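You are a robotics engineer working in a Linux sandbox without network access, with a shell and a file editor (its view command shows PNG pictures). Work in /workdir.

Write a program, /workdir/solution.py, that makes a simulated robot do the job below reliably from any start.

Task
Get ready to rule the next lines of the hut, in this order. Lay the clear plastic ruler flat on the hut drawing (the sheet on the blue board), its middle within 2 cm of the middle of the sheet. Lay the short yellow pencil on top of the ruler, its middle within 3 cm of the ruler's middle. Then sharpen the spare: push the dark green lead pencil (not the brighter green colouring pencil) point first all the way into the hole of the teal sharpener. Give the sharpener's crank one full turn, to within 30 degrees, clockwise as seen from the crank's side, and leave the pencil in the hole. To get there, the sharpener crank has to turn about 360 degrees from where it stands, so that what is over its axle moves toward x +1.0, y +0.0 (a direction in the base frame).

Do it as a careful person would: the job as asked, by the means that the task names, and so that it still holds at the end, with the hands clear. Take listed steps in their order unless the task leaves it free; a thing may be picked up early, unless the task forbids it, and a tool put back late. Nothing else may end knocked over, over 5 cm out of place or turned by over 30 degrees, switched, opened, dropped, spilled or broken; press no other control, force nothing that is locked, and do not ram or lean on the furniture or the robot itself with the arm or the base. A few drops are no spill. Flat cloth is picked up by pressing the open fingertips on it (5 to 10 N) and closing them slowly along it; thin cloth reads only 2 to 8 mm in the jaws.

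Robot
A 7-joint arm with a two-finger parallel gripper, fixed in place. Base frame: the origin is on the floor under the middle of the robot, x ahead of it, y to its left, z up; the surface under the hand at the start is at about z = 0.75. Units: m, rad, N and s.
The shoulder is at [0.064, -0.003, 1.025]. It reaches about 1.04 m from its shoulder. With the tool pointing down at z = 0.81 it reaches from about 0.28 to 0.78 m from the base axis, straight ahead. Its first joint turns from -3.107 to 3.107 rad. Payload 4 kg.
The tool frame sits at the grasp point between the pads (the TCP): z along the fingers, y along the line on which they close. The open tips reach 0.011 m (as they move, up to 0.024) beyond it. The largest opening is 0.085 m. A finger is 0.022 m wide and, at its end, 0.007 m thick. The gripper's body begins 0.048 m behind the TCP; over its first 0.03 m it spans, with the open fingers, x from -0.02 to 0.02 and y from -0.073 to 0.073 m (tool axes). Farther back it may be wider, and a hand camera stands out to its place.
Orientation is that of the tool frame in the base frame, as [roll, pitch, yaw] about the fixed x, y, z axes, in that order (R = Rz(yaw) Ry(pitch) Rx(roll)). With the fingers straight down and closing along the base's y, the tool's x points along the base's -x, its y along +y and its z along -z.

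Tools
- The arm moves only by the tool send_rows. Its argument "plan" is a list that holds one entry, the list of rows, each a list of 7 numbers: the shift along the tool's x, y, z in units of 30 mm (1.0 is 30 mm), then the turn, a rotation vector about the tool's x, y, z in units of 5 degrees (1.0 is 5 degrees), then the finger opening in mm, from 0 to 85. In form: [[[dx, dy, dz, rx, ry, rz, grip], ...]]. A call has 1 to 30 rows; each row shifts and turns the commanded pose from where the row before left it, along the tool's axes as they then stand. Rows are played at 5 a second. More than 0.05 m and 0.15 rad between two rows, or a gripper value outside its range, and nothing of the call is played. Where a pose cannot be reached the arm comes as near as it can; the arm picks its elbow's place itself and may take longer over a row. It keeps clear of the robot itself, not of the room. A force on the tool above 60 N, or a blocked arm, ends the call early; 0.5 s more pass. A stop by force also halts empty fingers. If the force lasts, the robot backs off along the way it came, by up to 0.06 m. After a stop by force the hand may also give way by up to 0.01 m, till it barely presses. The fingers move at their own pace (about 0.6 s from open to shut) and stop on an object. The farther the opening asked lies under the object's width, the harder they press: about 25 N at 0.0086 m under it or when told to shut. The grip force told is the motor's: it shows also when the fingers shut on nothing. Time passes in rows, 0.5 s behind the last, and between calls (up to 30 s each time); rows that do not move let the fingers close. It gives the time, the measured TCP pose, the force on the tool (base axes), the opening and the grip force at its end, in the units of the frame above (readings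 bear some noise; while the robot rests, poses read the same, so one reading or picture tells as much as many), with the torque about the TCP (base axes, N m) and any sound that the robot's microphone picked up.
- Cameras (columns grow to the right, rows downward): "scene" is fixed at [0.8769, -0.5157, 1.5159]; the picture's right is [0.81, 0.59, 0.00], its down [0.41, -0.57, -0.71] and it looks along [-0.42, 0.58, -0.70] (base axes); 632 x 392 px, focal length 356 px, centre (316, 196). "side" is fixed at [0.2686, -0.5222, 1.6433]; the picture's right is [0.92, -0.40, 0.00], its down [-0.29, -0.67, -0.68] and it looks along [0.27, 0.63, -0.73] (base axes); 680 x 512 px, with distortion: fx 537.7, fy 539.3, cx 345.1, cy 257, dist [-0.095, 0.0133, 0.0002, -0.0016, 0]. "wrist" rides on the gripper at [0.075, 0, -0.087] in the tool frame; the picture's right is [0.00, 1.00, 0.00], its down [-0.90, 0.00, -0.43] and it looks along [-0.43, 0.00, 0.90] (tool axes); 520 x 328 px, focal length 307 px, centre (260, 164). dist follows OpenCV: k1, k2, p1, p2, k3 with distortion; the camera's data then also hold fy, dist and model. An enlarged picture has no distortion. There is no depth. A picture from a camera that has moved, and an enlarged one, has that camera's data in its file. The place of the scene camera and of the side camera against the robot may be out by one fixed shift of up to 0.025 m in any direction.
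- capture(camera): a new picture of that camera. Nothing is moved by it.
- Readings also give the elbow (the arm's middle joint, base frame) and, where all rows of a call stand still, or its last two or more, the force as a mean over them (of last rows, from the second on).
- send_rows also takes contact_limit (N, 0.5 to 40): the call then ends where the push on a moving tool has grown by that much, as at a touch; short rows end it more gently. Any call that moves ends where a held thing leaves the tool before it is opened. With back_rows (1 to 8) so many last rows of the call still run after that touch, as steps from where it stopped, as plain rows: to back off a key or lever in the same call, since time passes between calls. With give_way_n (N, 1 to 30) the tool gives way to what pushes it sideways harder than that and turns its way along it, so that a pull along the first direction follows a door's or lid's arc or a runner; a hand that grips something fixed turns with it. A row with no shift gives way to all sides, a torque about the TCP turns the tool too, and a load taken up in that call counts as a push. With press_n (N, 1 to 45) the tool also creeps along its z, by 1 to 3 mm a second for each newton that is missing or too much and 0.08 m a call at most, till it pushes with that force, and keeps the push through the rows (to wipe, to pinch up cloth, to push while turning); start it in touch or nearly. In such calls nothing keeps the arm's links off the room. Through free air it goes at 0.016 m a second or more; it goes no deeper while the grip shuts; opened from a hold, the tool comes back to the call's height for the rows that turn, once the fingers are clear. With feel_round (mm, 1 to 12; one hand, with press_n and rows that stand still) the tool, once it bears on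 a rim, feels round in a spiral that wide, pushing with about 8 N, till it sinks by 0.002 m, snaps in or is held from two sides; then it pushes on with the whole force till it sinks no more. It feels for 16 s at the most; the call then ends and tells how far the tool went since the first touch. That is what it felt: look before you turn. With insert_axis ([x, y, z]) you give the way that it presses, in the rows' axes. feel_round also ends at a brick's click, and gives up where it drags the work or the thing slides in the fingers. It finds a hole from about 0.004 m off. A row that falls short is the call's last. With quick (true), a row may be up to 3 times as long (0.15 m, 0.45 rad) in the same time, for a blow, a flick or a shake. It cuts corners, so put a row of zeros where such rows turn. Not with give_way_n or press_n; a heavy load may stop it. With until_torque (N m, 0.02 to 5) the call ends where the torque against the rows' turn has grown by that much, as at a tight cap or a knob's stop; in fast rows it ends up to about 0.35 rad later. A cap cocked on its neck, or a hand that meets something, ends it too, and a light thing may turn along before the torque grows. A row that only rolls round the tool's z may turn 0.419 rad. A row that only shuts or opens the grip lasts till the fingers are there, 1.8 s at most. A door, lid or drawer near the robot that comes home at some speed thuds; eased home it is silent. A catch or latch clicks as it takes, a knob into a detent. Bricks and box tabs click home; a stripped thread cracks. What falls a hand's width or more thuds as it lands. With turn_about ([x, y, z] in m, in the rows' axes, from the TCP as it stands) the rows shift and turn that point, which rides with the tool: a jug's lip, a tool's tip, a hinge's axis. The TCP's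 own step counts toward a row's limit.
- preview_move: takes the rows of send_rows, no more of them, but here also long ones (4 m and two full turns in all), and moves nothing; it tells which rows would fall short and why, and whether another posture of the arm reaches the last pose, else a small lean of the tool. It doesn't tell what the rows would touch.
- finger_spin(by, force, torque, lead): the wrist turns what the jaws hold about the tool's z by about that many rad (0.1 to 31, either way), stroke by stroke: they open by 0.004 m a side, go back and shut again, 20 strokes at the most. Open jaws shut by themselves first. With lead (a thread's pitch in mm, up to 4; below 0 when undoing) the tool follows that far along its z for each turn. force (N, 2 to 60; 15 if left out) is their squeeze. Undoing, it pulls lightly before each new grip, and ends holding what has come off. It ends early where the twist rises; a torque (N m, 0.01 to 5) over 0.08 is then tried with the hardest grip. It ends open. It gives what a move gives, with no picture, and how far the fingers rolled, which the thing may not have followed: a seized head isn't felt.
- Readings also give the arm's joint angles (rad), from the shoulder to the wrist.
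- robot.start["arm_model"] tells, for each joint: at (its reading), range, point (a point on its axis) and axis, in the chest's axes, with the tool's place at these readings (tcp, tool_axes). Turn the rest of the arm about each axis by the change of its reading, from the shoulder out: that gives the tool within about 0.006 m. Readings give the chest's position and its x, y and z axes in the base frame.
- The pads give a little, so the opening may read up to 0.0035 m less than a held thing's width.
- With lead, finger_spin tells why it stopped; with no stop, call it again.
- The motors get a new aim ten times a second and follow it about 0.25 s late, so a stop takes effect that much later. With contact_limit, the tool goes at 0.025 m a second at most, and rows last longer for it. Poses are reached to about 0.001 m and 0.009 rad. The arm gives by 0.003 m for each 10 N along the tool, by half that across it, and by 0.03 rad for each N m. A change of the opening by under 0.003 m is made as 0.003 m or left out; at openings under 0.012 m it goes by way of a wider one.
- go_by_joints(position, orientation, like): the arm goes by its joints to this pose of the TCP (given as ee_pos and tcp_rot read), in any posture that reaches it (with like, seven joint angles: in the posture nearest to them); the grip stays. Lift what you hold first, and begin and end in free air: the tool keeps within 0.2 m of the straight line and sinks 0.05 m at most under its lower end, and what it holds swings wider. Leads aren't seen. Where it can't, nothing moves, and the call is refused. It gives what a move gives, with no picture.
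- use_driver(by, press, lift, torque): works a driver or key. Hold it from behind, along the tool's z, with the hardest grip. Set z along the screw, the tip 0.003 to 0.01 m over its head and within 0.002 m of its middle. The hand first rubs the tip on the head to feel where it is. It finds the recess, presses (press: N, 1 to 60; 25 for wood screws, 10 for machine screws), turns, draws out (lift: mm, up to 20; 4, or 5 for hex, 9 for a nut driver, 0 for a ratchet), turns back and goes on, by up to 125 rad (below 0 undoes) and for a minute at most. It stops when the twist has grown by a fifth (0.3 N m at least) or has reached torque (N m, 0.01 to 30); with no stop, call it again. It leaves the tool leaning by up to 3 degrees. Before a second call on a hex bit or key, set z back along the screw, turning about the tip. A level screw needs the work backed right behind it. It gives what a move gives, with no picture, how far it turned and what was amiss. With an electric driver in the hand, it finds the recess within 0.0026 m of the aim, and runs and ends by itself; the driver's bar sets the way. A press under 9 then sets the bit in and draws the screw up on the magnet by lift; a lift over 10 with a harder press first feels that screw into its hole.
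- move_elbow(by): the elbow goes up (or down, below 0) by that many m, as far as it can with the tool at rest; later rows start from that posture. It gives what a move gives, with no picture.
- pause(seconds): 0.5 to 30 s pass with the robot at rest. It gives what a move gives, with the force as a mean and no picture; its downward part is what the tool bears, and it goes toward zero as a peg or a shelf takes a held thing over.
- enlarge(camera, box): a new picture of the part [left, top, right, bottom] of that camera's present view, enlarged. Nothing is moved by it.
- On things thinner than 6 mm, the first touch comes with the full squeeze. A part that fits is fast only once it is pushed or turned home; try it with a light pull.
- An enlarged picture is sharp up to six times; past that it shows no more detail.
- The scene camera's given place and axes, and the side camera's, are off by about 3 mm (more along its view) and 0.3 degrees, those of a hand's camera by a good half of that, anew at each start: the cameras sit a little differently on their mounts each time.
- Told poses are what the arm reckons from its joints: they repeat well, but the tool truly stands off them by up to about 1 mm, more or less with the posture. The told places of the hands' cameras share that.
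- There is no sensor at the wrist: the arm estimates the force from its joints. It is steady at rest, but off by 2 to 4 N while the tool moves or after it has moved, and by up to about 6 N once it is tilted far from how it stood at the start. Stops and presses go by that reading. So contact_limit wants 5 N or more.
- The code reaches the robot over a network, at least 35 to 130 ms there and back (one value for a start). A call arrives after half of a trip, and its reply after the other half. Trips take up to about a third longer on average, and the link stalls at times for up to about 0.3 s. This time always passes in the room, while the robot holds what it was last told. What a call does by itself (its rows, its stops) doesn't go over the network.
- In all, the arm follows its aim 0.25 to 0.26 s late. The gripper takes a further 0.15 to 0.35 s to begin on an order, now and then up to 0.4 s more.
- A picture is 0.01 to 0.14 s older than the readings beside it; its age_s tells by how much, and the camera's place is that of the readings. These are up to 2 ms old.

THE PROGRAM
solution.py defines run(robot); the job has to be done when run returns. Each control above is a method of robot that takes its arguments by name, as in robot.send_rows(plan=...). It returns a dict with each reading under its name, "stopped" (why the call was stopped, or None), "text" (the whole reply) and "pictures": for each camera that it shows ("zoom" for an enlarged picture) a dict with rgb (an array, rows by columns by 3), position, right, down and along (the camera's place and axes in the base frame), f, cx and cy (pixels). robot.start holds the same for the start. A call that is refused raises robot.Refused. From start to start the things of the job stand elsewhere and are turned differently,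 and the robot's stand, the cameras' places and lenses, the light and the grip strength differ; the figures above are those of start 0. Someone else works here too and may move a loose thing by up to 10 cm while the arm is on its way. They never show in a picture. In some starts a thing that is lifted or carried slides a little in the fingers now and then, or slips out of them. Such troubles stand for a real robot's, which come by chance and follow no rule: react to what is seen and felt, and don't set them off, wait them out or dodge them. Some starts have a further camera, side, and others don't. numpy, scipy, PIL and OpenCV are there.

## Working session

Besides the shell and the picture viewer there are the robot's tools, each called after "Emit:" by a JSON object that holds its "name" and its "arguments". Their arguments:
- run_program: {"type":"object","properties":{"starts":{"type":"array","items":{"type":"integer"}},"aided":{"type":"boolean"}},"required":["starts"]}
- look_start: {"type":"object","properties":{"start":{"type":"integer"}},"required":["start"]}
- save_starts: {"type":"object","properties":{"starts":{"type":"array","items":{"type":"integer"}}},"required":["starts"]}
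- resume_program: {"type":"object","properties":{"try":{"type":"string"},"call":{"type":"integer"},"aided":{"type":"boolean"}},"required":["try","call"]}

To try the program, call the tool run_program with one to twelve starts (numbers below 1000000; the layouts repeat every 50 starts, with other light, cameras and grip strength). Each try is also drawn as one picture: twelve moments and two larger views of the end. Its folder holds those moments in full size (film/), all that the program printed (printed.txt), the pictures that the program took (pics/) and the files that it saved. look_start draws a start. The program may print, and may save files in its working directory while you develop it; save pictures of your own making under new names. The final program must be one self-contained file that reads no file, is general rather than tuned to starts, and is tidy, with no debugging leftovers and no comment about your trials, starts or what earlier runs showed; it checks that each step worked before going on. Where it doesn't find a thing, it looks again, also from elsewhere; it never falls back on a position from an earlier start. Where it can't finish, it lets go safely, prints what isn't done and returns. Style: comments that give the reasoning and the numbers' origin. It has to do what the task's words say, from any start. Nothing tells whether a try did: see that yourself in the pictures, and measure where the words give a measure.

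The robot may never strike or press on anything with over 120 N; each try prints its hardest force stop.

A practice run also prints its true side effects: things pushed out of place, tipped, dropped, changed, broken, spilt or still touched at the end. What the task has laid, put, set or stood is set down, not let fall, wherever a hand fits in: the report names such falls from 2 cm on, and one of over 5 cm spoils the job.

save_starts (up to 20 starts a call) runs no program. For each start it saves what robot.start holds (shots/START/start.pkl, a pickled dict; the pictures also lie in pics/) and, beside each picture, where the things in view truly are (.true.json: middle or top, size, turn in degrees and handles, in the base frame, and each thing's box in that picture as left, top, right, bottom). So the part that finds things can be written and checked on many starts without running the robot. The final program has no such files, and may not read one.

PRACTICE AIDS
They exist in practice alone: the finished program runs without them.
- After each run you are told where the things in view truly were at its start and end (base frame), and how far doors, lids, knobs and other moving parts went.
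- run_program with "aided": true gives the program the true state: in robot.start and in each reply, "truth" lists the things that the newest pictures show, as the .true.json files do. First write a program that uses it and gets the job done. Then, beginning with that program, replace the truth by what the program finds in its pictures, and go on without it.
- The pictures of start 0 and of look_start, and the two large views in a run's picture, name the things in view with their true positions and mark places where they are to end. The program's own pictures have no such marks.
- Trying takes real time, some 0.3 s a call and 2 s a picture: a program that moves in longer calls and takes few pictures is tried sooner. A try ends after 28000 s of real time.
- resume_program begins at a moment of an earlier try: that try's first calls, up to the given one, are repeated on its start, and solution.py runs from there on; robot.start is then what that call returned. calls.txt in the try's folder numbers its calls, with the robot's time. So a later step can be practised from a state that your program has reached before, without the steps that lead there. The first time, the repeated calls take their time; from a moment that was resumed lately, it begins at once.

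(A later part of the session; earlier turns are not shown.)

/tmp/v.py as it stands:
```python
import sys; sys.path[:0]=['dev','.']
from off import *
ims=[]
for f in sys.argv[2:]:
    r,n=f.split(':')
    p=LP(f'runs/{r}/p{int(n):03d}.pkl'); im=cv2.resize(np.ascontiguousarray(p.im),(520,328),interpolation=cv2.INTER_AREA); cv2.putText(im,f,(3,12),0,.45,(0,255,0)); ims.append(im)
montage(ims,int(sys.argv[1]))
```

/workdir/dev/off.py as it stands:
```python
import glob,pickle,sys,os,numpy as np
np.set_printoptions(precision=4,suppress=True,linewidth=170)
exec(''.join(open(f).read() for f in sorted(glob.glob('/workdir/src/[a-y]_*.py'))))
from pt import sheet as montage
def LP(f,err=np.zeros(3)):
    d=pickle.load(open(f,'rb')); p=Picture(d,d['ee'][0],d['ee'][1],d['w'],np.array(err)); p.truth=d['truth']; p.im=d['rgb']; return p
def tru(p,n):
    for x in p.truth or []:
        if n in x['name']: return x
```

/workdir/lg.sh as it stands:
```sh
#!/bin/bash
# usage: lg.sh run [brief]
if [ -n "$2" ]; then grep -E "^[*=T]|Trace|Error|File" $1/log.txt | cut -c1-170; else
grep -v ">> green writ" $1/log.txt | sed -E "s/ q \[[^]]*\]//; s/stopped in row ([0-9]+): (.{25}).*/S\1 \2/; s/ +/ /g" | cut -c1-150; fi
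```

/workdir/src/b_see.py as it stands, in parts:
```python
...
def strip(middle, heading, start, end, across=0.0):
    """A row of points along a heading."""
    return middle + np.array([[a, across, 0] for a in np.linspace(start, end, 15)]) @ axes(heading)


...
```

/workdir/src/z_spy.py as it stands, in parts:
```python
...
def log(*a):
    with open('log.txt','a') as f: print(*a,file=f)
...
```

Emit:
{"name": "run_program", "arguments": {"starts": [209,212,224,230,238,241,248,204,232,246], "aided": true}}

```text
start 209: the program ran to its end; ended at 229 s after 143 calls; force stops 0; side effects: none; picture: runs/020_start209/film.png
truly, at the start (base frame, m): clear ruler middle [0.52, 0.061, 0.751], turned -45.0 degrees; green writing pad top [0.924, -0.008, 0.763], turned -135.0 degrees; short yellow pencil middle [0.718, 0.214, 0.754], turned -135.0 degrees; green soft lead pencil middle [0.442, -0.209, 0.754], turned -126.0 degrees; hole of the pencil sharpener top [0.427, -0.492, 0.824], turned -135.0 degrees; sharpener crank middle [0.391, -0.528, 0.8], turned to 0.0 degrees (shut 0.0, open 360.0); long set square middle [0.483, -0.364, 0.751], turned -131.0 degrees
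truly, at the end (base frame, m): clear ruler middle [0.914, 0.005, 0.764], turned -10.0 degrees; green writing pad top [0.924, -0.008, 0.763], turned -135.0 degrees; short yellow pencil middle [0.911, 0.004, 0.768], turned 170.0 degrees; green soft lead pencil middle [0.48, -0.438, 0.822], turned -134.0 degrees; hole of the pencil sharpener top [0.427, -0.492, 0.824], turned -135.0 degrees; sharpener crank middle [0.39, -0.527, 0.8], turned to 364.2 degrees (shut 0.0, open 360.0); long set square middle [0.483, -0.364, 0.751], turned -131.0 degrees; shavings drawer middle [0.434, -0.485, 0.768], slid to 0.0 (shut 0.0, open 0.05); even-sided set square middle [0.635, -0.331, 0.751], turned -131.0 degrees; green wax crayon middle [0.634, -0.544, 0.759], turned -45.0 degrees; brown wax crayon middle [0.602, -0.576, 0.759], turned -43.0 degrees; red wax crayon middle [0.667, -0.511, 0.759], turned -47.0 degrees; blue wax crayon middle [0.621, -0.563, 0.759], turned -47.0 degrees; yellow wax crayon middle [0.653, -0.53, 0.759], turned -43.0 degrees; orange crayon tray middle [0.626, -0.555, 0.757], turned -135.0 degrees; pink wax crayon middle [0.588, -0.595, 0.759], turned -45.0 degrees
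truly, parts that move: sharpener crank turns from 0 (shut) to 360 (open) degrees: 0 at the start, -0.8 to 364.3 on the way, 364.2 at the end; shavings drawer slides from 0 (shut) to 50 (open) mm: 0 at the start, 0 to 0 on the way, 0 at the end
Done.

start 212: the program ran to its end; ended at 378 s after 246 calls; force stops 0; side effects: none; picture: runs/020_start212/film.png
truly, at the start (base frame, m): clear ruler middle [0.605, -0.035, 0.751], turned -45.0 degrees; green writing pad top [0.924, -0.008, 0.763], turned -135.0 degrees; short yellow pencil middle [0.87, 0.241, 0.754], turned -135.0 degrees; green soft lead pencil middle [0.417, -0.163, 0.754], turned 137.0 degrees; hole of the pencil sharpener top [0.427, -0.492, 0.824], turned -135.0 degrees; sharpener crank middle [0.391, -0.528, 0.8], turned to 0.0 degrees (shut 0.0, open 360.0)
truly, at the end (base frame, m): clear ruler middle [0.917, -0.008, 0.765], turned -2.0 degrees; green writing pad top [0.924, -0.008, 0.763], turned -135.0 degrees; short yellow pencil middle [0.911, -0.012, 0.769], turned 176.0 degrees; green soft lead pencil middle [0.48, -0.438, 0.822], turned -134.0 degrees; hole of the pencil sharpener top [0.427, -0.492, 0.824], turned -135.0 degrees; sharpener crank middle [0.391, -0.528, 0.8], turned to 360.4 degrees (shut 0.0, open 360.0); long set square middle [0.483, -0.364, 0.751], turned -131.0 degrees; shavings drawer middle [0.434, -0.485, 0.768], slid to 0.0 (shut 0.0, open 0.05); even-sided set square middle [0.635, -0.331, 0.751], turned -131.0 degrees; green wax crayon middle [0.634, -0.544, 0.759], turned -45.0 degrees; brown wax crayon middle [0.602, -0.576, 0.759], turned -43.0 degrees; blue wax crayon middle [0.621, -0.563, 0.759], turned -47.0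 degrees; red wax crayon middle [0.667, -0.511, 0.759], turned -47.0 degrees; yellow wax crayon middle [0.653, -0.53, 0.759], turned -43.0 degrees; orange crayon tray middle [0.626, -0.555, 0.757], turned -135.0 degrees; pink wax crayon middle [0.588, -0.595, 0.759], turned -45.0 degrees
truly, parts that move: sharpener crank turns from 0 (shut) to 360 (open) degrees: 0 at the start, -0.3 to 360.4 on the way, 360.4 at the end; shavings drawer slides from 0 (shut) to 50 (open) mm: 0 at the start, 0 to 0 on the way, 0 at the end; lamp shade turns from -50 (shut) to 50 (open) degrees: -0 at the start, -0 to -0 on the way, -0 at the end; ink pad lid turns from 0 (shut) to 170 (open) degrees: 170 at the start, 170 to 170 on the way, 170 at the end; watercolour box lid turns from 0 (shut) to 115 (open) degrees: 115 at the start, 115 to 115 on the way, 115 at the end
Done.

start 224: the program ran to its end; ended at 284 s after 168 calls; force stops 0; side effects: none; picture: runs/020_start224/film.png
truly, at the start (base frame, m): clear ruler middle [0.445, 0.334, 0.751], turned 0.0 degrees; green writing pad top [0.66, 0.648, 0.763], turned -90.0 degrees; short yellow pencil middle [0.354, 0.644, 0.754], turned -90.0 degrees; green soft lead pencil middle [0.283, 0.321, 0.754], turned 121.0 degrees; hole of the pencil sharpener top [0.65, -0.046, 0.824], turned -90.0 degrees; sharpener crank middle [0.65, -0.097, 0.8], turned to 0.0 degrees (shut 0.0, open 360.0); white eraser middle [0.58, 0.395, 0.756], turned -65.0 degrees; even-sided set square middle [0.683, 0.215, 0.751], turned -86.0 degrees; long set square middle [0.599, 0.084, 0.751], turned -86.0 degrees; protractor middle [0.686, 0.347, 0.751], turned -98.0 degrees; red coloured pencil middle [0.785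, 0.269, 0.758], turned 89.0 degrees
truly, at the end (base frame, m): clear ruler middle [0.654, 0.652, 0.764], turned 47.0 degrees; green writing pad top [0.66, 0.648, 0.763], turned -90.0 degrees; short yellow pencil middle [0.652, 0.648, 0.768], turned -133.0 degrees; green soft lead pencil middle [0.651, 0.029, 0.821], turned -91.0 degrees; hole of the pencil sharpener top [0.65, -0.046, 0.824], turned -90.0 degrees; sharpener crank middle [0.649, -0.097, 0.8], turned to 362.3 degrees (shut 0.0, open 360.0); long set square middle [0.599, 0.084, 0.751], turned -86.0 degrees; shavings drawer middle [0.65, -0.036, 0.768], slid to 0.0 (shut 0.0, open 0.05); even-sided set square middle [0.683, 0.215, 0.751], turned -86.0 degrees; green wax crayon middle [0.833, 0.064, 0.759], turned 0.0 degrees; brown wax crayon middle [0.833, 0.018, 0.759], turned 2.0 degrees; blue wax crayon middle [0.837, 0.041, 0.759], turned -2.0 degrees; yellow wax crayon middle [0.837, 0.087, 0.759], turned 2.0 degrees; red wax crayon middle [0.833, 0.11, 0.759], turned -2.0 degrees; pink wax crayon middle [0.837, -0.005, 0.759], turned 0.0 degrees; orange crayon tray middle [0.835, 0.05, 0.757], turned -90.0 degrees
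truly, parts that move: sharpener crank turns from 0 (shut) to 360 (open) degrees: 0 at the start, -2.9 to 362.3 on the way, 362.3 at the end; shavings drawer slides from 0 (shut) to 50 (open) mm: 0 at the start, 0 to 0 on the way, 0 at the end; ink pad lid turns from 0 (shut) to 170 (open) degrees: 170 at the start, 170 to 170 on the way, 170 at the end
Done.

start 230: the program ran to its end; ended at 381 s after 237 calls; force stops 0; side effects: none; picture: runs/020_start230/film.png
truly, at the start (base frame, m): clear ruler middle [0.425, 0.07, 0.751], turned 0.0 degrees; green writing pad top [0.61, 0.398, 0.763], turned -90.0 degrees; short yellow pencil middle [0.302, 0.319, 0.754], turned -90.0 degrees; green soft lead pencil middle [0.35, -0.023, 0.754], turned 31.0 degrees; hole of the pencil sharpener top [0.6, -0.296, 0.824], turned -90.0 degrees; sharpener crank middle [0.6, -0.347, 0.8], turned to 0.0 degrees (shut 0.0, open 360.0); white eraser middle [0.53, 0.145, 0.756], turned -65.0 degrees; protractor middle [0.636, 0.097, 0.751], turned -98.0 degrees; even-sided set square middle [0.633, -0.036, 0.751], turned -86.0 degrees; drawing of the hut middle [0.605, 0.4, 0.763], its own corners [[0.71, 0.251, 0.763], [0.71, 0.548, 0.763], [0.5, 0.548, 0.763], [0.5, 0.251, 0.763]], 100% lying open; green writing pad middle [0.61, 0.398, 0.761], turned 93.0 degrees; blue lap board middle [0.618, 0.399, 0.755], turned 91.0 degrees; long set square middle [0.549, -0.166, 0.751], turned -86.0 degrees; lamp shade middle [0.634, 0.442, 1.272], turned to -0.0 degrees (shut -50.0, open 50.0); red coloured pencil middle [0.735, 0.019, 0.758], turned 89.0 degrees; orange coloured pencil middle [0.754, 0.012, 0.758], turned 90.0 degrees
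truly, at the end (base frame, m): clear ruler middle [0.606, 0.4, 0.764], turned 36.0 degrees; green writing pad top [0.61, 0.398, 0.763], turned -90.0 degrees; short yellow pencil middle [0.601, 0.401, 0.768], turned -145.0 degrees; green soft lead pencil middle [0.599, -0.221, 0.821], turned -89.0 degrees; hole of the pencil sharpener top [0.6, -0.296, 0.824], turned -90.0 degrees; sharpener crank middle [0.599, -0.347, 0.8], turned to 362.8 degrees (shut 0.0, open 360.0); long set square middle [0.549, -0.166, 0.751], turned -86.0 degrees; shavings drawer middle [0.6, -0.286, 0.768], slid to 0.0 (shut 0.0, open 0.05); even-sided set square middle [0.633, -0.036, 0.751], turned -86.0 degrees; green wax crayon middle [0.783, -0.186, 0.759], turned 0.0 degrees; red wax crayon middle [0.783, -0.14, 0.759], turned -2.0 degrees; yellow wax crayon middle [0.787, -0.163, 0.759], turned 2.0 degrees; blue wax crayon middle [0.787, -0.209, 0.759], turned -2.0 degrees; brown wax crayon middle [0.783, -0.232, 0.759], turned 2.0 degrees; orange crayon tray middle [0.785, -0.2, 0.757], turned -90.0 degrees; pink wax crayon middle [0.787, -0.255, 0.759], turned 0.0 degrees
truly, parts that move: sharpener crank turns from 0 (shut) to 360 (open) degrees: 0 at the start, -1.1 to 362.9 on the way, 362.8 at the end; lamp shade turns from -50 (shut) to 50 (open) degrees: -0 at the start, -0 to -0 on the way, -0 at the end; shavings drawer slides from 0 (shut) to 50 (open) mm: 0 at the start, 0 to 0 on the way, 0 at the end; ink pad lid turns from 0 (shut) to 170 (open) degrees: 170 at the start, 170 to 170 on the way, 170 at the end
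Done.

start 238: the program ran to its end; ended at 445 s after 342 calls; force stops 0; side effects: none; picture: runs/020_start238/film.png
truly, at the start (base frame, m): clear ruler middle [0.503, 0.034, 0.751], turned -45.0 degrees; green writing pad top [0.924, -0.008, 0.763], turned -135.0 degrees; short yellow pencil middle [0.687, -0.001, 0.754], turned -135.0 degrees; green soft lead pencil middle [0.323, -0.139, 0.754], turned -53.0 degrees; hole of the pencil sharpener top [0.427, -0.492, 0.824], turned -135.0 degrees; sharpener crank middle [0.391, -0.528, 0.8], turned to 0.0 degrees (shut 0.0, open 360.0); long set square middle [0.483, -0.364, 0.751], turned -131.0 degrees; even-sided set square middle [0.635, -0.331, 0.751], turned -131.0 degrees
truly, at the end (base frame, m): clear ruler middle [0.924, -0.003, 0.764], turned -3.0 degrees; green writing pad top [0.924, -0.008, 0.763], turned -135.0 degrees; short yellow pencil middle [0.915, 0.003, 0.769], turned 179.0 degrees; green soft lead pencil middle [0.482, -0.439, 0.821], turned -136.0 degrees; hole of the pencil sharpener top [0.427, -0.492, 0.824], turned -135.0 degrees; sharpener crank middle [0.391, -0.528, 0.8], turned to 0.0 degrees (shut 0.0, open 360.0); long set square middle [0.483, -0.364, 0.751], turned -131.0 degrees; green wax crayon middle [0.634, -0.544, 0.759], turned -45.0 degrees; even-sided set square middle [0.635, -0.331, 0.751], turned -131.0 degrees; brown wax crayon middle [0.602, -0.576, 0.759], turned -43.0 degrees; blue wax crayon middle [0.621, -0.563, 0.759], turned -47.0 degrees; yellow wax crayon middle [0.653, -0.53, 0.759], turned -43.0 degrees; red wax crayon middle [0.667, -0.511, 0.759], turned -47.0 degrees; orange crayon tray middle [0.626, -0.555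, 0.757], turned -135.0 degrees; pink wax crayon middle [0.588, -0.595, 0.759], turned -45.0 degrees; red coloured pencil middle [0.745, -0.365, 0.758], turned 44.0 degrees
truly, parts that move: sharpener crank turns from 0 (shut) to 360 (open) degrees: 0 at the start, 0 to 0 on the way, 0 at the end; shavings drawer slides from 0 (shut) to 50 (open) mm: 0 at the start, 0 to 0 on the way, 0 at the end; lamp shade turns from -50 (shut) to 50 (open) degrees: -0 at the start, -0 to -0 on the way, -0 at the end; ink pad lid turns from 0 (shut) to 170 (open) degrees: 170 at the start, 170 to 170 on the way, 170 at the end
Stopped: it is no longer where it was. Not done: push the green pencil into the sharpener; turn the crank; check the ruler; check the yellow pencil; check the green pencil

start 241: the program ran to its end; ended at 265 s after 157 calls; force stops 0; side effects: none; picture: runs/020_start241/film.png
truly, at the start (base frame, m): clear ruler middle [0.447, 0.573, 0.751], turned 0.0 degrees; green writing pad top [0.66, 0.648, 0.763], turned -90.0 degrees; short yellow pencil middle [0.472, 0.654, 0.754], turned -90.0 degrees; green soft lead pencil middle [0.385, 0.261, 0.754], turned -167.0 degrees; hole of the pencil sharpener top [0.65, -0.046, 0.824], turned -90.0 degrees; sharpener crank middle [0.65, -0.097, 0.8], turned to 0.0 degrees (shut 0.0, open 360.0)
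truly, at the end (base frame, m): clear ruler middle [0.656, 0.649, 0.764], turned 48.0 degrees; green writing pad top [0.66, 0.648, 0.763], turned -90.0 degrees; short yellow pencil middle [0.649, 0.641, 0.768], turned -133.0 degrees; green soft lead pencil middle [0.651, 0.029, 0.821], turned -91.0 degrees; hole of the pencil sharpener top [0.65, -0.046, 0.824], turned -90.0 degrees; sharpener crank middle [0.649, -0.097, 0.8], turned to 362.5 degrees (shut 0.0, open 360.0); long set square middle [0.599, 0.084, 0.751], turned -86.0 degrees; shavings drawer middle [0.65, -0.036, 0.768], slid to 0.0 (shut 0.0, open 0.05); even-sided set square middle [0.683, 0.214, 0.751], turned -86.0 degrees; green wax crayon middle [0.833, 0.064, 0.759], turned 0.0 degrees; brown wax crayon middle [0.833, 0.018, 0.759], turned 2.0 degrees; blue wax crayon middle [0.837, 0.041, 0.759], turned -2.0 degrees; yellow wax crayon middle [0.837, 0.087, 0.759], turned 2.0 degrees; red wax crayon middle [0.833, 0.11, 0.759], turned -2.0 degrees; pink wax crayon middle [0.837, -0.005, 0.759], turned 0.0 degrees; orange crayon tray middle [0.835, 0.05, 0.757], turned -90.0 degrees
truly, parts that move: sharpener crank turns from 0 (shut) to 360 (open) degrees: 0 at the start, -1.1 to 362.7 on the way, 362.5 at the end; right table drawer slides from 0 (shut) to 320 (open) mm: 0 at the start, 0 to 0 on the way, 0 at the end; shavings drawer slides from 0 (shut) to 50 (open) mm: 0 at the start, 0 to 0 on the way, 0 at the end; ink pad lid turns from 0 (shut) to 170 (open) degrees: 170 at the start, 170 to 170 on the way, 170 at the end; dial turns from 0 (shut) to 355 (open) degrees: 0 at the start, 0 to 0 on the way, 0 at the end; lamp shade turns from -50 (shut) to 50 (open) degrees: -0 at the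 start, -0 to -0 on the way, -0 at the end
Done.

start 248: the program ran to its end; ended at 277 s after 161 calls; force stops 0; side effects: none; picture: runs/020_start248/film.png
truly, at the start (base frame, m): clear ruler middle [0.461, 0.446, 0.751], turned 0.0 degrees; green writing pad top [0.66, 0.648, 0.763], turned -90.0 degrees; short yellow pencil middle [0.39, 0.73, 0.754], turned -90.0 degrees; green soft lead pencil middle [0.501, 0.171, 0.754], turned 170.0 degrees; hole of the pencil sharpener top [0.65, -0.046, 0.824], turned -90.0 degrees; sharpener crank middle [0.65, -0.097, 0.8], turned to 0.0 degrees (shut 0.0, open 360.0); shavings drawer middle [0.65, -0.036, 0.768], slid to 0.0 (shut 0.0, open 0.05); long set square middle [0.599, 0.084, 0.751], turned -86.0 degrees
truly, at the end (base frame, m): clear ruler middle [0.657, 0.655, 0.764], turned 48.0 degrees; green writing pad top [0.66, 0.648, 0.763], turned -90.0 degrees; short yellow pencil middle [0.655, 0.647, 0.768], turned -131.0 degrees; green soft lead pencil middle [0.65, 0.029, 0.821], turned -90.0 degrees; hole of the pencil sharpener top [0.65, -0.046, 0.824], turned -90.0 degrees; sharpener crank middle [0.648, -0.097, 0.8], turned to 364.4 degrees (shut 0.0, open 360.0); long set square middle [0.599, 0.084, 0.751], turned -86.0 degrees; shavings drawer middle [0.65, -0.036, 0.768], slid to 0.0 (shut 0.0, open 0.05); even-sided set square middle [0.683, 0.215, 0.751], turned -86.0 degrees; green wax crayon middle [0.833, 0.064, 0.759], turned 0.0 degrees; brown wax crayon middle [0.833, 0.018, 0.759], turned 2.0 degrees; blue wax crayon middle [0.837, 0.041, 0.759], turned -2.0 degrees; yellow wax crayon middle [0.837, 0.087, 0.759], turned 2.0 degrees; red wax crayon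 middle [0.833, 0.11, 0.759], turned -2.0 degrees; pink wax crayon middle [0.837, -0.005, 0.759], turned 0.0 degrees; orange crayon tray middle [0.835, 0.05, 0.757], turned -90.0 degrees
truly, parts that move: sharpener crank turns from 0 (shut) to 360 (open) degrees: 0 at the start, 0 to 364.4 on the way, 364.4 at the end; shavings drawer slides from 0 (shut) to 50 (open) mm: 0 at the start, 0 to 0 on the way, 0 at the end; ink pad lid turns from 0 (shut) to 170 (open) degrees: 170 at the start, 170 to 170 on the way, 170 at the end; right table drawer slides from 0 (shut) to 320 (open) mm: 0 at the start, 0 to 0 on the way, 0 at the end; lamp shade turns from -50 (shut) to 50 (open) degrees: -0 at the start, -0 to -0 on the way, -0 at the end
Done.

start 204: the program ran to its end; ended at 290 s after 190 calls; force stops 0; side effects: none; picture: runs/020_start204/film.png
truly, at the start (base frame, m): clear ruler middle [0.455, 0.423, 0.751], turned 0.0 degrees; green writing pad top [0.66, 0.548, 0.763], turned -90.0 degrees; short yellow pencil middle [0.256, 0.421, 0.754], turned -90.0 degrees; green soft lead pencil middle [0.307, 0.106, 0.754], turned 2.0 degrees; hole of the pencil sharpener top [0.65, -0.146, 0.824], turned -90.0 degrees; sharpener crank middle [0.65, -0.197, 0.8], turned to 0.0 degrees (shut 0.0, open 360.0); long set square middle [0.599, -0.016, 0.751], turned -86.0 degrees; shavings drawer middle [0.65, -0.136, 0.768], slid to 0.0 (shut 0.0, open 0.05)
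truly, at the end (base frame, m): clear ruler middle [0.655, 0.552, 0.764], turned 43.0 degrees; green writing pad top [0.66, 0.548, 0.763], turned -90.0 degrees; short yellow pencil middle [0.649, 0.545, 0.768], turned -138.0 degrees; green soft lead pencil middle [0.649, -0.071, 0.821], turned -89.0 degrees; hole of the pencil sharpener top [0.65, -0.146, 0.824], turned -90.0 degrees; sharpener crank middle [0.649, -0.197, 0.8], turned to 361.1 degrees (shut 0.0, open 360.0); long set square middle [0.599, -0.016, 0.751], turned -86.0 degrees; shavings drawer middle [0.65, -0.136, 0.768], slid to 0.0 (shut 0.0, open 0.05); even-sided set square middle [0.683, 0.114, 0.751], turned -86.0 degrees; green wax crayon middle [0.833, -0.036, 0.759], turned 0.0 degrees; red wax crayon middle [0.833, 0.01, 0.759], turned -2.0 degrees; brown wax crayon middle [0.833, -0.082, 0.759], turned 2.0 degrees; yellow wax crayon middle [0.837, -0.013, 0.759], turned 2.0 degrees; blue wax crayon middle [0.837, -0.059, 0.759], turned -2.0 degrees; orange crayon tray middle [0.835, -0.05, 0.757], turned -90.0 degrees; pink wax crayon middle [0.837, -0.105, 0.759], turned 0.0 degrees
truly, parts that move: sharpener crank turns from 0 (shut) to 360 (open) degrees: 0 at the start, -2.5 to 361.1 on the way, 361.1 at the end; shavings drawer slides from 0 (shut) to 50 (open) mm: 0 at the start, 0 to 0 on the way, 0 at the end; ink pad lid turns from 0 (shut) to 170 (open) degrees: 170 at the start, 170 to 170 on the way, 170 at the end; right table drawer slides from 0 (shut) to 320 (open) mm: 0 at the start, 0 to 0 on the way, 0 at the end; lamp shade turns from -50 (shut) to 50 (open) degrees: -0 at the start, -0 to -0 on the way, -0 at the end
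Done.

start 232: the program ran to its end; ended at 265 s after 164 calls; force stops 0; side effects: none; picture: runs/020_start232/film.png
truly, at the start (base frame, m): clear ruler middle [0.477, 0.299, 0.751], turned 0.0 degrees; green writing pad top [0.61, 0.498, 0.763], turned -90.0 degrees; short yellow pencil middle [0.385, 0.748, 0.754], turned -90.0 degrees; green soft lead pencil middle [0.403, 0.213, 0.754], turned 40.0 degrees; hole of the pencil sharpener top [0.6, -0.196, 0.824], turned -90.0 degrees; sharpener crank middle [0.6, -0.247, 0.8], turned to 0.0 degrees (shut 0.0, open 360.0); long set square middle [0.549, -0.066, 0.751], turned -86.0 degrees; shavings drawer middle [0.6, -0.186, 0.768], slid to 0.0 (shut 0.0, open 0.05); even-sided set square middle [0.633, 0.064, 0.751], turned -86.0 degrees; white eraser middle [0.53, 0.245, 0.756], turned -65.0 degrees; green wax crayon middle [0.783, -0.086, 0.759], turned 0.0 degrees; red wax crayon middle [0.783, -0.04, 0.759], turned -2.0 degrees; protractor middle [0.636, 0.197, 0.751], turned -98.0 degrees; yellow wax crayon middle [0.787, -0.063, 0.759], turned 2.0 degrees; brown wax crayon middle [0.783, -0.132, 0.759], turned 2.0 degrees; blue wax crayon middle [0.787, -0.109, 0.759], turned -2.0 degrees
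truly, at the end (base frame, m): clear ruler middle [0.604, 0.502, 0.764], turned 43.0 degrees; green writing pad top [0.61, 0.498, 0.763], turned -90.0 degrees; short yellow pencil middle [0.599, 0.498, 0.768], turned -139.0 degrees; green soft lead pencil middle [0.599, -0.121, 0.821], turned -89.0 degrees; hole of the pencil sharpener top [0.6, -0.196, 0.824], turned -90.0 degrees; sharpener crank middle [0.597, -0.247, 0.8], turned to 365.8 degrees (shut 0.0, open 360.0); long set square middle [0.549, -0.066, 0.751], turned -86.0 degrees; shavings drawer middle [0.6, -0.186, 0.768], slid to 0.0 (shut 0.0, open 0.05); even-sided set square middle [0.633, 0.064, 0.751], turned -86.0 degrees; green wax crayon middle [0.783, -0.086, 0.759], turned 0.0 degrees; red wax crayon middle [0.783, -0.04, 0.759], turned -2.0 degrees; yellow wax crayon middle [0.787, -0.063, 0.759], turned 2.0 degrees; blue wax crayon middle [0.787, -0.109, 0.759], turned -2.0 degrees; brown wax crayon middle [0.783, -0.132, 0.759], turned 2.0 degrees; orange crayon tray middle [0.785, -0.1, 0.757], turned -90.0 degrees; pink wax crayon middle [0.787, -0.155, 0.759], turned 0.0 degrees
truly, parts that move: sharpener crank turns from 0 (shut) to 360 (open) degrees: 0 at the start, 0 to 366 on the way, 365.8 at the end; shavings drawer slides from 0 (shut) to 50 (open) mm: 0 at the start, 0 to 0 on the way, 0 at the end; ink pad lid turns from 0 (shut) to 170 (open) degrees: 170 at the start, 170 to 170 on the way, 170 at the end; lamp shade turns from -50 (shut) to 50 (open) degrees: -0 at the start, -0 to -0 on the way, -0 at the end; watercolour box lid turns from 0 (shut) to 115 (open) degrees: 115 at the start, 115 to 115 on the way, 115 at the end
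Done.

start 246: the program ran to its end; ended at 289 s after 172 calls; force stops 1, the hardest at 60 N; side effects: none; picture: runs/020_start246/film.png
truly, at the start (base frame, m): clear ruler middle [0.51, 0.312, 0.751], turned 0.0 degrees; green writing pad top [0.61, 0.498, 0.763], turned -90.0 degrees; short yellow pencil middle [0.413, 0.453, 0.754], turned -90.0 degrees; green soft lead pencil middle [0.236, 0.135, 0.754], turned -78.0 degrees; hole of the pencil sharpener top [0.6, -0.196, 0.824], turned -90.0 degrees; sharpener crank middle [0.6, -0.247, 0.8], turned to 0.0 degrees (shut 0.0, open 360.0); shavings drawer middle [0.6, -0.186, 0.768], slid to 0.0 (shut 0.0, open 0.05); long set square middle [0.549, -0.066, 0.751], turned -86.0 degrees
truly, at the end (base frame, m): clear ruler middle [0.607, 0.504, 0.764], turned 42.0 degrees; green writing pad top [0.61, 0.498, 0.763], turned -90.0 degrees; short yellow pencil middle [0.602, 0.502, 0.768], turned -137.0 degrees; green soft lead pencil middle [0.6, -0.121, 0.821], turned -91.0 degrees; hole of the pencil sharpener top [0.6, -0.196, 0.824], turned -90.0 degrees; sharpener crank middle [0.6, -0.247, 0.8], turned to 360.5 degrees (shut 0.0, open 360.0); long set square middle [0.549, -0.066, 0.751], turned -86.0 degrees; shavings drawer middle [0.6, -0.186, 0.768], slid to 0.0 (shut 0.0, open 0.05); even-sided set square middle [0.633, 0.064, 0.751], turned -86.0 degrees; green wax crayon middle [0.783, -0.086, 0.759], turned 0.0 degrees; red wax crayon middle [0.783, -0.04, 0.759], turned -2.0 degrees; yellow wax crayon middle [0.787, -0.063, 0.759], turned 2.0 degrees; blue wax crayon middle [0.787, -0.109, 0.759], turned -2.0 degrees; brown wax crayon middle [0.783, -0.132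, 0.759], turned 2.0 degrees; orange crayon tray middle [0.785, -0.1, 0.757], turned -90.0 degrees; pink wax crayon middle [0.787, -0.155, 0.759], turned 0.0 degrees
truly, parts that move: sharpener crank turns from 0 (shut) to 360 (open) degrees: 0 at the start, 0 to 360.7 on the way, 360.5 at the end; shavings drawer slides from 0 (shut) to 50 (open) mm: 0 at the start, 0 to 0 on the way, 0 at the end; ink pad lid turns from 0 (shut) to 170 (open) degrees: 170 at the start, 170 to 170 on the way, 170 at the end; lamp shade turns from -50 (shut) to 50 (open) degrees: -0 at the start, -0 to -0 on the way, -0 at the end
Done.
```

```bash
cd /workdir && cat > br.py <<'EOF'
"""compact story of runs"""
import sys,re
for r in sys.argv[1:]:
    out=[]; n='0'
    for l in open(r+'/log.txt'):
        m=re.match(r'  (\d+) ',l)
        if m: n=m[1]
        l=l.strip()
        if l.startswith('* '):
            k=l[2:]
            if k in('survey','slide_ruler','carry_ruler','centre_ruler','take_pencil','turn_crank','measure_sharpener'): out.append(k.split('_')[0])
        elif l.startswith('TROUBLE'): out.append(f'!!{n}:{l[8:40]}')
        elif l.startswith('= find'):
            m=re.search(r'= find (\w+).*doubt (\S+)(?: err \[(.*)\] (\S+))?',l); 
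            e=[float(x) for x in m[3].split()] if m[3] else [0,0]
            bad=float(m[2])>0.8 or (m[1]!='sheet' and (abs(e[1])>2.5 or abs(e[0])>(8 if m[1]=='yellow' else 3.5)))
            out.append(m[1][:2]+(f'@{n}({m[2]} {e})' if bad else ''))
        elif l.startswith('= green_out'): out.append('out='+(f'{float(l.split()[-1])*1000:.0f}' if 'None' not in l else f'None@{n}'))
        elif 'Traceback' in l: out.append('CRASH')
        elif m and re.search(r'stopped',l) and 'conta=' not in l: out.append(f'STOP{n}:'+l[l.index('stopped')+11:][:34])
        elif m and 'reach' in l: out.append(f'reach{n}')
    print(r[5:],' '.join(out))
EOF
python br.py runs/020*
```

```text
020_start204 survey sh measure sh ru slide ru slide !!45:it is no longer where it was ru slide ru carry ru sh ye take STOP91:row 10: the held thing left the to !!91:it slipped out of the fingers ye take STOP106:row 13: the held thing left the to !!106:it slipped out of the fingers ye take ye@133(0.68 [8.1, 2.1]) gr take out=-48 turn turn ru sh ye out=-50
020_start209 survey sh measure sh ru slide ru carry STOP49:row 19: the held thing left the to !!49:it slipped out of the fingers ru@55(0.84 [1.8, -1.0]) sh centre ru sh ye take ye@95(0.57 [8.7, 2.0]) gr take out=-49 turn turn ru sh ye@141(0.62 [8.4, 1.9]) out=-49
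020_start212 survey sh measure sh ru slide !!37:it is no longer where it was ru@42(0.89 [-1.2, -1.9]) slide ru slide ru carry ru sh ye take ye gr take out=-49 turn turn survey !!189:the ruler is not to be seen survey !!234:the ruler is not to be seen ru@240(0.99 [1.7, -0.7]) sh ye out=-49
020_start224 survey sh measure sh ru slide ru slide ru slide ru carry ru sh ye take ye gr take STOP113:row 24: the held thing left the to !!113:it slipped out of the fingers gr take out=-50 turn turn ru sh ye out=-50
020_start230 survey sh measure sh ru slide ru slide ru slide ru slide ru slide ru slide ru slide ru slide ru slide ru slide ru slide ru slide ru carry ru sh ye take ye gr take out=-50 turn turn ru sh ye out=-49
020_start232 survey sh measure sh !!32:the sharpener's hole cannot be m measure sh ru slide ru slide ru slide ru carry ru sh ye take !!91:it is no longer where it was ye take ye gr take out=-50 turn turn ru sh ye out=-49
020_start238 survey sh measure sh ru@33(0.67 [5.7, -1.3]) slide ru slide ru carry ru sh ye take STOP80:row 12: the held thing left the to !!80:it slipped out of the fingers ye@86(0.64 [9.3, 1.8]) take ye@106(0.59 [9.1, 1.4]) gr take STOP119:row 13: the held thing left the to !!119:it slipped out of the fingers gr take out=None@148 survey gr@176(0.59 [22.6, 4.8]) take !!179:it is no longer where it was survey gr@212(0.62 [24.2, 5.5]) take !!220:the fingers did not get hold of  STOP223:row 4: the arm was blocked (hand o survey gr@254(0.47 [10.4, 5.5]) take !!259:it is no longer where it was gr@264(0.48 [22.6, 1.6]) take !!267:it is no longer where it was survey gr@300(0.46 [29.3, 9.0]) take !!303:it is no longer where it was survey gr@336(0.48 [21.9, 6.7]) take !!339:it is no longer where it was
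020_start241 survey sh measure sh ru slide !!36:it is no longer where it was ru@42(0.96 [-51.2, -0.3]) slide !!45:it is no longer where it was ru@50(0.80 [-21.6, -1.4]) slide !!53:it is no longer where it was ru slide ru carry ru sh ye take ye gr take !!127:it slipped out of the fingers out=-49 turn turn ru sh ye out=-49
020_start246 survey sh measure sh ru slide ru slide ru slide ru slide ru carry ru sh ye take STOP97:row 1: the force on the tool passe !!98:it slipped out of the fingers ye take ye@122(0.68 [9.0, 2.6]) gr take out=-50 turn turn ru sh ye@170(0.64 [9.2, 2.4]) out=-50
020_start248 survey sh measure sh ru slide ru slide ru carry ru sh ye take ye@92(0.67 [-8.6, -1.2]) gr take STOP105:row 17: the held thing left the to !!105:it slipped out of the fingers gr take out=-49 turn turn ru sh ye@159(0.59 [-8.6, -1.4]) out=-49
```

```bash
cd /workdir && cat > seg.sh <<'EOF'
#!/bin/bash
# seg.sh run from to : log between calls
./lg.sh runs/$1 | awk -v a=$2 -v b=$3 '/^ [0-9]+ /{n=$1} n>=a && n<=b' | cut -c1-${4:-125}
EOF
chmod +x seg.sh; ./seg.sh 020_start246 88 103; echo; ./seg.sh 020_start204 89 96; echo; ./seg.sh 020_start209 48 66;  echo; ./seg.sh 020_start241 124 131; echo; ./seg.sh 020_start238 140 148
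```

```text
 88 150s send 6 [0.3856 0.4243 0.948 ] F [-2 1 2] w 85.1 
 89 pic
= find yellow pencil [0.4121 0.4573 0.7535] 90.0 doubt 0.38 err [-4.3 -0.9] 0.0
* take_pencil
 90 152s send 6 [0.4116 0.4546 0.8353] F [0 1 2] w 40.8 
 91 154s send 3 [0.4122 0.4549 0.7947] F [0 0 1] w 40.3 
 92 pic
= front_end [43.2821 -0.125 ]
= confirm True
 93 155s send 1 [0.4123 0.4547 0.7948] F [2 1 3] w 16.3 
 94 156s send 2 [0.4121 0.4549 0.7856] F [0 0 2] w 16.3 
 95 158s send 8 conta=5 [0.4115 0.455 0.7749] F [-1 -1 3] w 16.3 S8 the force on the tool cha
= feel -0.1
 96 159s send 1 [0.4128 0.4546 0.776 ] F [0 1 3] w 16.8 
 97 160s send 1 [0.4122 0.456 0.7814] F [ 0 -1 6] w 6.1 S1 the force on the tool pas
 >> short yellow p ([0.418, 0.453, 0.753], -89.0, 0, None) in tool [-6. 5.7 27.9]
 98 163s send 5 [0.4126 0.4549 0.8071] F [-2 0 0] w 0.0 
 >> short yellow p ([0.418, 0.453, 0.754], -89.0, 0, None) in tool [-7.5 5.7 52.6]
TROUBLE it slipped out of the fingers
* let_go
 99 164s send 1 [0.4126 0.4548 0.8071] F [-1 0 0] w 8.0 
 100 166s send 4 [0.412 0.4543 0.8318] F [ 0 -1 0] w 8.0 
 101 167s send 4 [0.4119 0.4545 0.8926] F [ 1 -1 -2] w 8.0 
* lay_yellow
 102 169s send 6 [0.3847 0.4186 0.9469] F [-1 2 1] w 84.8 
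 103 pic
= find yellow pencil [0.4171 0.4575 0.7535] 90.7 doubt 0.40 err [-4.5 -0.9] -0.3
* take_pencil

 89 141s send 1 [0.2544 0.4178 0.7776] F [-1 -1 1] w 8.1 
 >> short yellow p ([0.255, 0.421, 0.754], -91.0, 2, None) in tool [-4.2 0.6 23.4]
 90 142s send 5 [0.2539 0.4169 0.8124] F [-2 1 -1] w 8.1 
 >> short yellow p ([0.254, 0.42, 0.788], -91.0, 3, None) in tool [-4.5 0.1 24.2]
 91 145s send 18 [0.4421 0.5091 0.812 ] F [-1 0 3] w 0.0 S10 the held thing left the t
 >> short yellow p ([0.362, 0.502, 0.754], -105.0, 0, None) in tool [-55.1 -70. 43.6]
TROUBLE it slipped out of the fingers
* let_go
 92 146s send 1 [0.442 0.5088 0.8119] F [-2 0 1] w 8.1 
 93 147s send 4 [0.4417 0.509 0.8369] F [-2 0 1] w 8.1 
 94 148s send 4 [0.4417 0.5091 0.8967] F [ 1 1 -1] w 8.1 
* lay_yellow
 95 150s send 2 [0.4146 0.4712 0.9482] F [-1 1 2] w 84.7 
 96 pic
= find yellow pencil [0.3624 0.5054 0.7535] 74.6 doubt 0.39 err [-3.4 -0.6] -0.4
* take_pencil

 48 76s send 6 [0.4405 0.1383 0.8075] F [-1 1 0] w 27.7 
 >> clear ruler ([0.489, 0.091, 0.791], -44.0, 0, None) in tool [61.8 0.5 32.3]
 49 80s send 19 [ 0.8513 -0.0001 0.8061] F [-2 -1 -1] w 0.0 S19 the held thing left the t
 >> clear ruler ([0.906, 0.008, 0.764], -1.0, 0, None) in tool [43.1 -8.1 53.9]
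TROUBLE it slipped out of the fingers
* let_go
 50 81s send 1 [ 0.8517 -0.0001 0.806 ] F [-2 -1 0] w 8.2 
 51 82s send 4 [ 0.8517 -0.0002 0.8311] F [ 0 -1 0] w 8.2 
 52 83s send 2 [0.8507 0.0006 0.8594] F [-1 0 -3] w 8.2 
* lay_ruler
 53 85s send 5 [ 0.7306 -0.0004 0.882 ] F [ 1 1 -1] w 85.0 
 54 86s send 3 [0.7985 0.0008 0.9576] F [ 0 -1 -1] w 85.0 
 55 pic
= find ruler [0.9042 0.0091 0.764 ] -1.5 doubt 0.84 err [ 1.8 -1. ] -0.5
 56 90s send 6 [ 0.6422 -0.0024 1.0753] F [ 0 0 -3] w 85.0 
 57 pic
= find sheet [ 0.9231 -0.0023 0.763 ] 45.2 doubt 0.20 err [-3.4 -4.7] -2.8
* centre_ruler
 58 94s send 12 [0.8932 0.0084 0.8189] F [ 0 0 -2] w 44.1 
 >> art brush ([1.142, 0.343, 0.755], -136.0, 0, None) in tool [ 189.8 -340.7 160.8]
 59 96s send 1 [0.8942 0.0095 0.804 ] F [-1 1 -1] w 44.1 
 >> art brush ([1.17, 0.315, 0.755], -133.0, 0, None) in tool [ 217.2 -314.2 161. ]
 >> art brush ([1.142, 0.343, 0.755], -136.0, 0, None) in tool [ 191.2 -341.3 148.4]
 60 pic
 >> art brush ([1.17, 0.315, 0.755], -133.0, 0, None) in tool [ 217.2 -314.2 161. ]
 >> art brush ([1.142, 0.343, 0.755], -136.0, 0, None) in tool [ 191.2 -341.3 148.4]
= low ruler score (np.float32(6.624319), array([0.9292, 0.0079, 0.764 ]), np.float64(-0.026179938779916867))
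= confirm True
 61 97s send 1 [0.8942 0.0095 0.804 ] F [-1 1 -1] w 35.1 
 >> art brush ([1.17, 0.315, 0.755], -133.0, 0, None) in tool [ 217.2 -314.2 161. ]
 >> art brush ([1.142, 0.343, 0.755], -136.0, 0, None) in tool [ 191.2 -341.3 148.4]
 62 100s send 10 conta=5 [0.8941 0.0096 0.7903] F [0 1 0] w 35.1 S10 the force on the tool cha
 >> clear ruler ([0.908, 0.005, 0.764], 1.0, 0, None) in tool [ 1.1 4.3 29.8]
 >> art brush ([1.17, 0.315, 0.755], -133.0, 0, None) in tool [ 225.8 -311.7 150. ]
 >> art brush ([1.142, 0.343, 0.755], -136.0, 0, None) in tool [ 200.1 -339. 137.4]
 63 101s send 3 conta=5 [0.894 0.0097 0.7903] F [-1 0 0] w 35.1 S3 the force on the tool cha
 >> clear ruler ([0.908, 0.005, 0.764], 2.0, 0, None) in tool [ 1.1 4.4 29.8]
 >> art brush ([1.17, 0.315, 0.755], -133.0, 0, None) in tool [ 225.9 -311.6 150. ]
 >> art brush ([1.142, 0.343, 0.755], -136.0, 0, None) in tool [ 200.1 -338.9 137.5]
= feel 1.5
 64 102s send 1 [0.8942 0.0099 0.791 ] F [-1 2 1] w 25.4 
 >> clear ruler ([0.915, 0.003, 0.77], -12.0, 26, None) in tool [ 9.6 6.4 28.1]
 >> drawing of the ([0.923, 0.0, 0.763], None, None, None) in tool [13.8 9.3 37.9]
 >> art brush ([1.17, 0.315, 0.755], -133.0, 0, None) in tool [ 225.6 -311.3 150.6]
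 >> art brush ([1.142, 0.343, 0.755], -136.0, 0, None) in tool [ 199.8 -338.7 138. ]
 65 104s send 2 [0.8935 0.0098 0.7928] F [-1 1 0] w 25.4 
 >> clear ruler ([0.914, 0.004, 0.764], -10.0, 0, None) in tool [ 5.9 5.3 34.9]
 >> art brush ([1.17, 0.315, 0.755], -133.0, 0, None) in tool [ 225. -311.8 152.3]
 >> art brush ([1.142, 0.343, 0.755], -136.0, 0, None) in tool [ 199.2 -339.1 139.8]
 66 105s send 3 [ 0.913 -0.0026 0.7925] F [-2 0 -1] w 25.4 
 >> art brush ([1.17, 0.315, 0.755], -133.0, 0, None) in tool [ 207.3 -323.4 144.1]

 124 199s send 1 [0.6506 0.0894 0.8451] F [ 1 -1 1] w 7.9 
 >> green soft lea ([0.651, 0.09, 0.823], -90.0, 1, None) in tool [-0.6 -0.3 22.1]
 125 pic
 >> green soft lea ([0.651, 0.09, 0.824], -90.0, 1, None) in tool [-0.6 -0.3 21.1]
= front_end [58.2751 0.7926]
 126 205s send 30 conta=8 [0.6503 0.0291 0.8452] F [3 1 1] w 7.9 
 >> green soft lea ([0.65, 0.03, 0.824], -90.0, 1, None) in tool [-0.8 0.2 21.2]
 127 207s send 5 conta=8 [0.6502 0.0266 0.8495] F [0 0 6] w 0.0 S5 the force on the tool cha
 >> green soft lea ([0.651, 0.029, 0.821], -91.0, 31, None) in tool [-2.3 -0.7 28.5]
TROUBLE it slipped out of the fingers
* let_go
 128 209s send 1 [0.6504 0.0262 0.8496] F [0 0 0] w 7.9 
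 >> green soft lea ([0.651, 0.029, 0.821], -91.0, 26, None) in tool [-2.7 -0.5 28.6]
 129 210s send 4 [0.6505 0.027 0.8709] F [0 1 0] w 7.9 
 130 212s send 4 [0.6505 0.0266 0.9306] F [1 0 1] w 7.9 
* insert_green
 131 215s send 14 [0.6036 0.0581 0.9816] F [2 1 0] w 85.3 

 140 201s send 1 [ 0.5238 -0.3951 0.8457] F [ 1 -1 1] w 7.9 
 >> green soft lea ([0.523, -0.397, 0.825], -135.0, 60, None) in tool [ 1.9 -0.7 20.7]
 141 pic
= front_end [59.8494 0.9502]
 142 208s send 30 conta=8 [ 0.481 -0.4373 0.8456] F [ 1 -1 3] w 7.9 
 >> green soft lea ([0.48, -0.439, 0.825], -135.0, 63, None) in tool [ 1.8 -0.6 20.6]
 143 210s send 5 conta=8 [ 0.4807 -0.437 0.846 ] F [0 0 3] w 7.9 S5 the force on the tool cha
 >> green soft lea ([0.48, -0.439, 0.825], -135.0, 64, None) in tool [ 2.1 -0.9 21. ]
= feel 0.4
 144 211s send 1 [ 0.4811 -0.4379 0.8456] F [ 0 -2 2] w 15.6 
 >> green soft lea ([0.48, -0.438, 0.821], -134.0, 62, None) in tool [ 0.9 0.7 24.6]
 145 213s send 4 [ 0.4807 -0.4376 0.8705] F [ 1 -1 0] w 15.6 
 146 214s send 4 [ 0.48 -0.4376 0.9309] F [-1 -2 2] w 15.6 
* insert_green
 147 217s send 13 [ 0.471 -0.3814 0.981 ] F [ 1 -2 2] w 85.1 
 148 pic
= green_outside None
```

```bash
cd /workdir && python /tmp/v.py 3 020_start238:148 020_start238:176 020_start241:42 020_start241:50 020_start212:240 020_start209:55
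```

```text
(660, 1566, 3)
```

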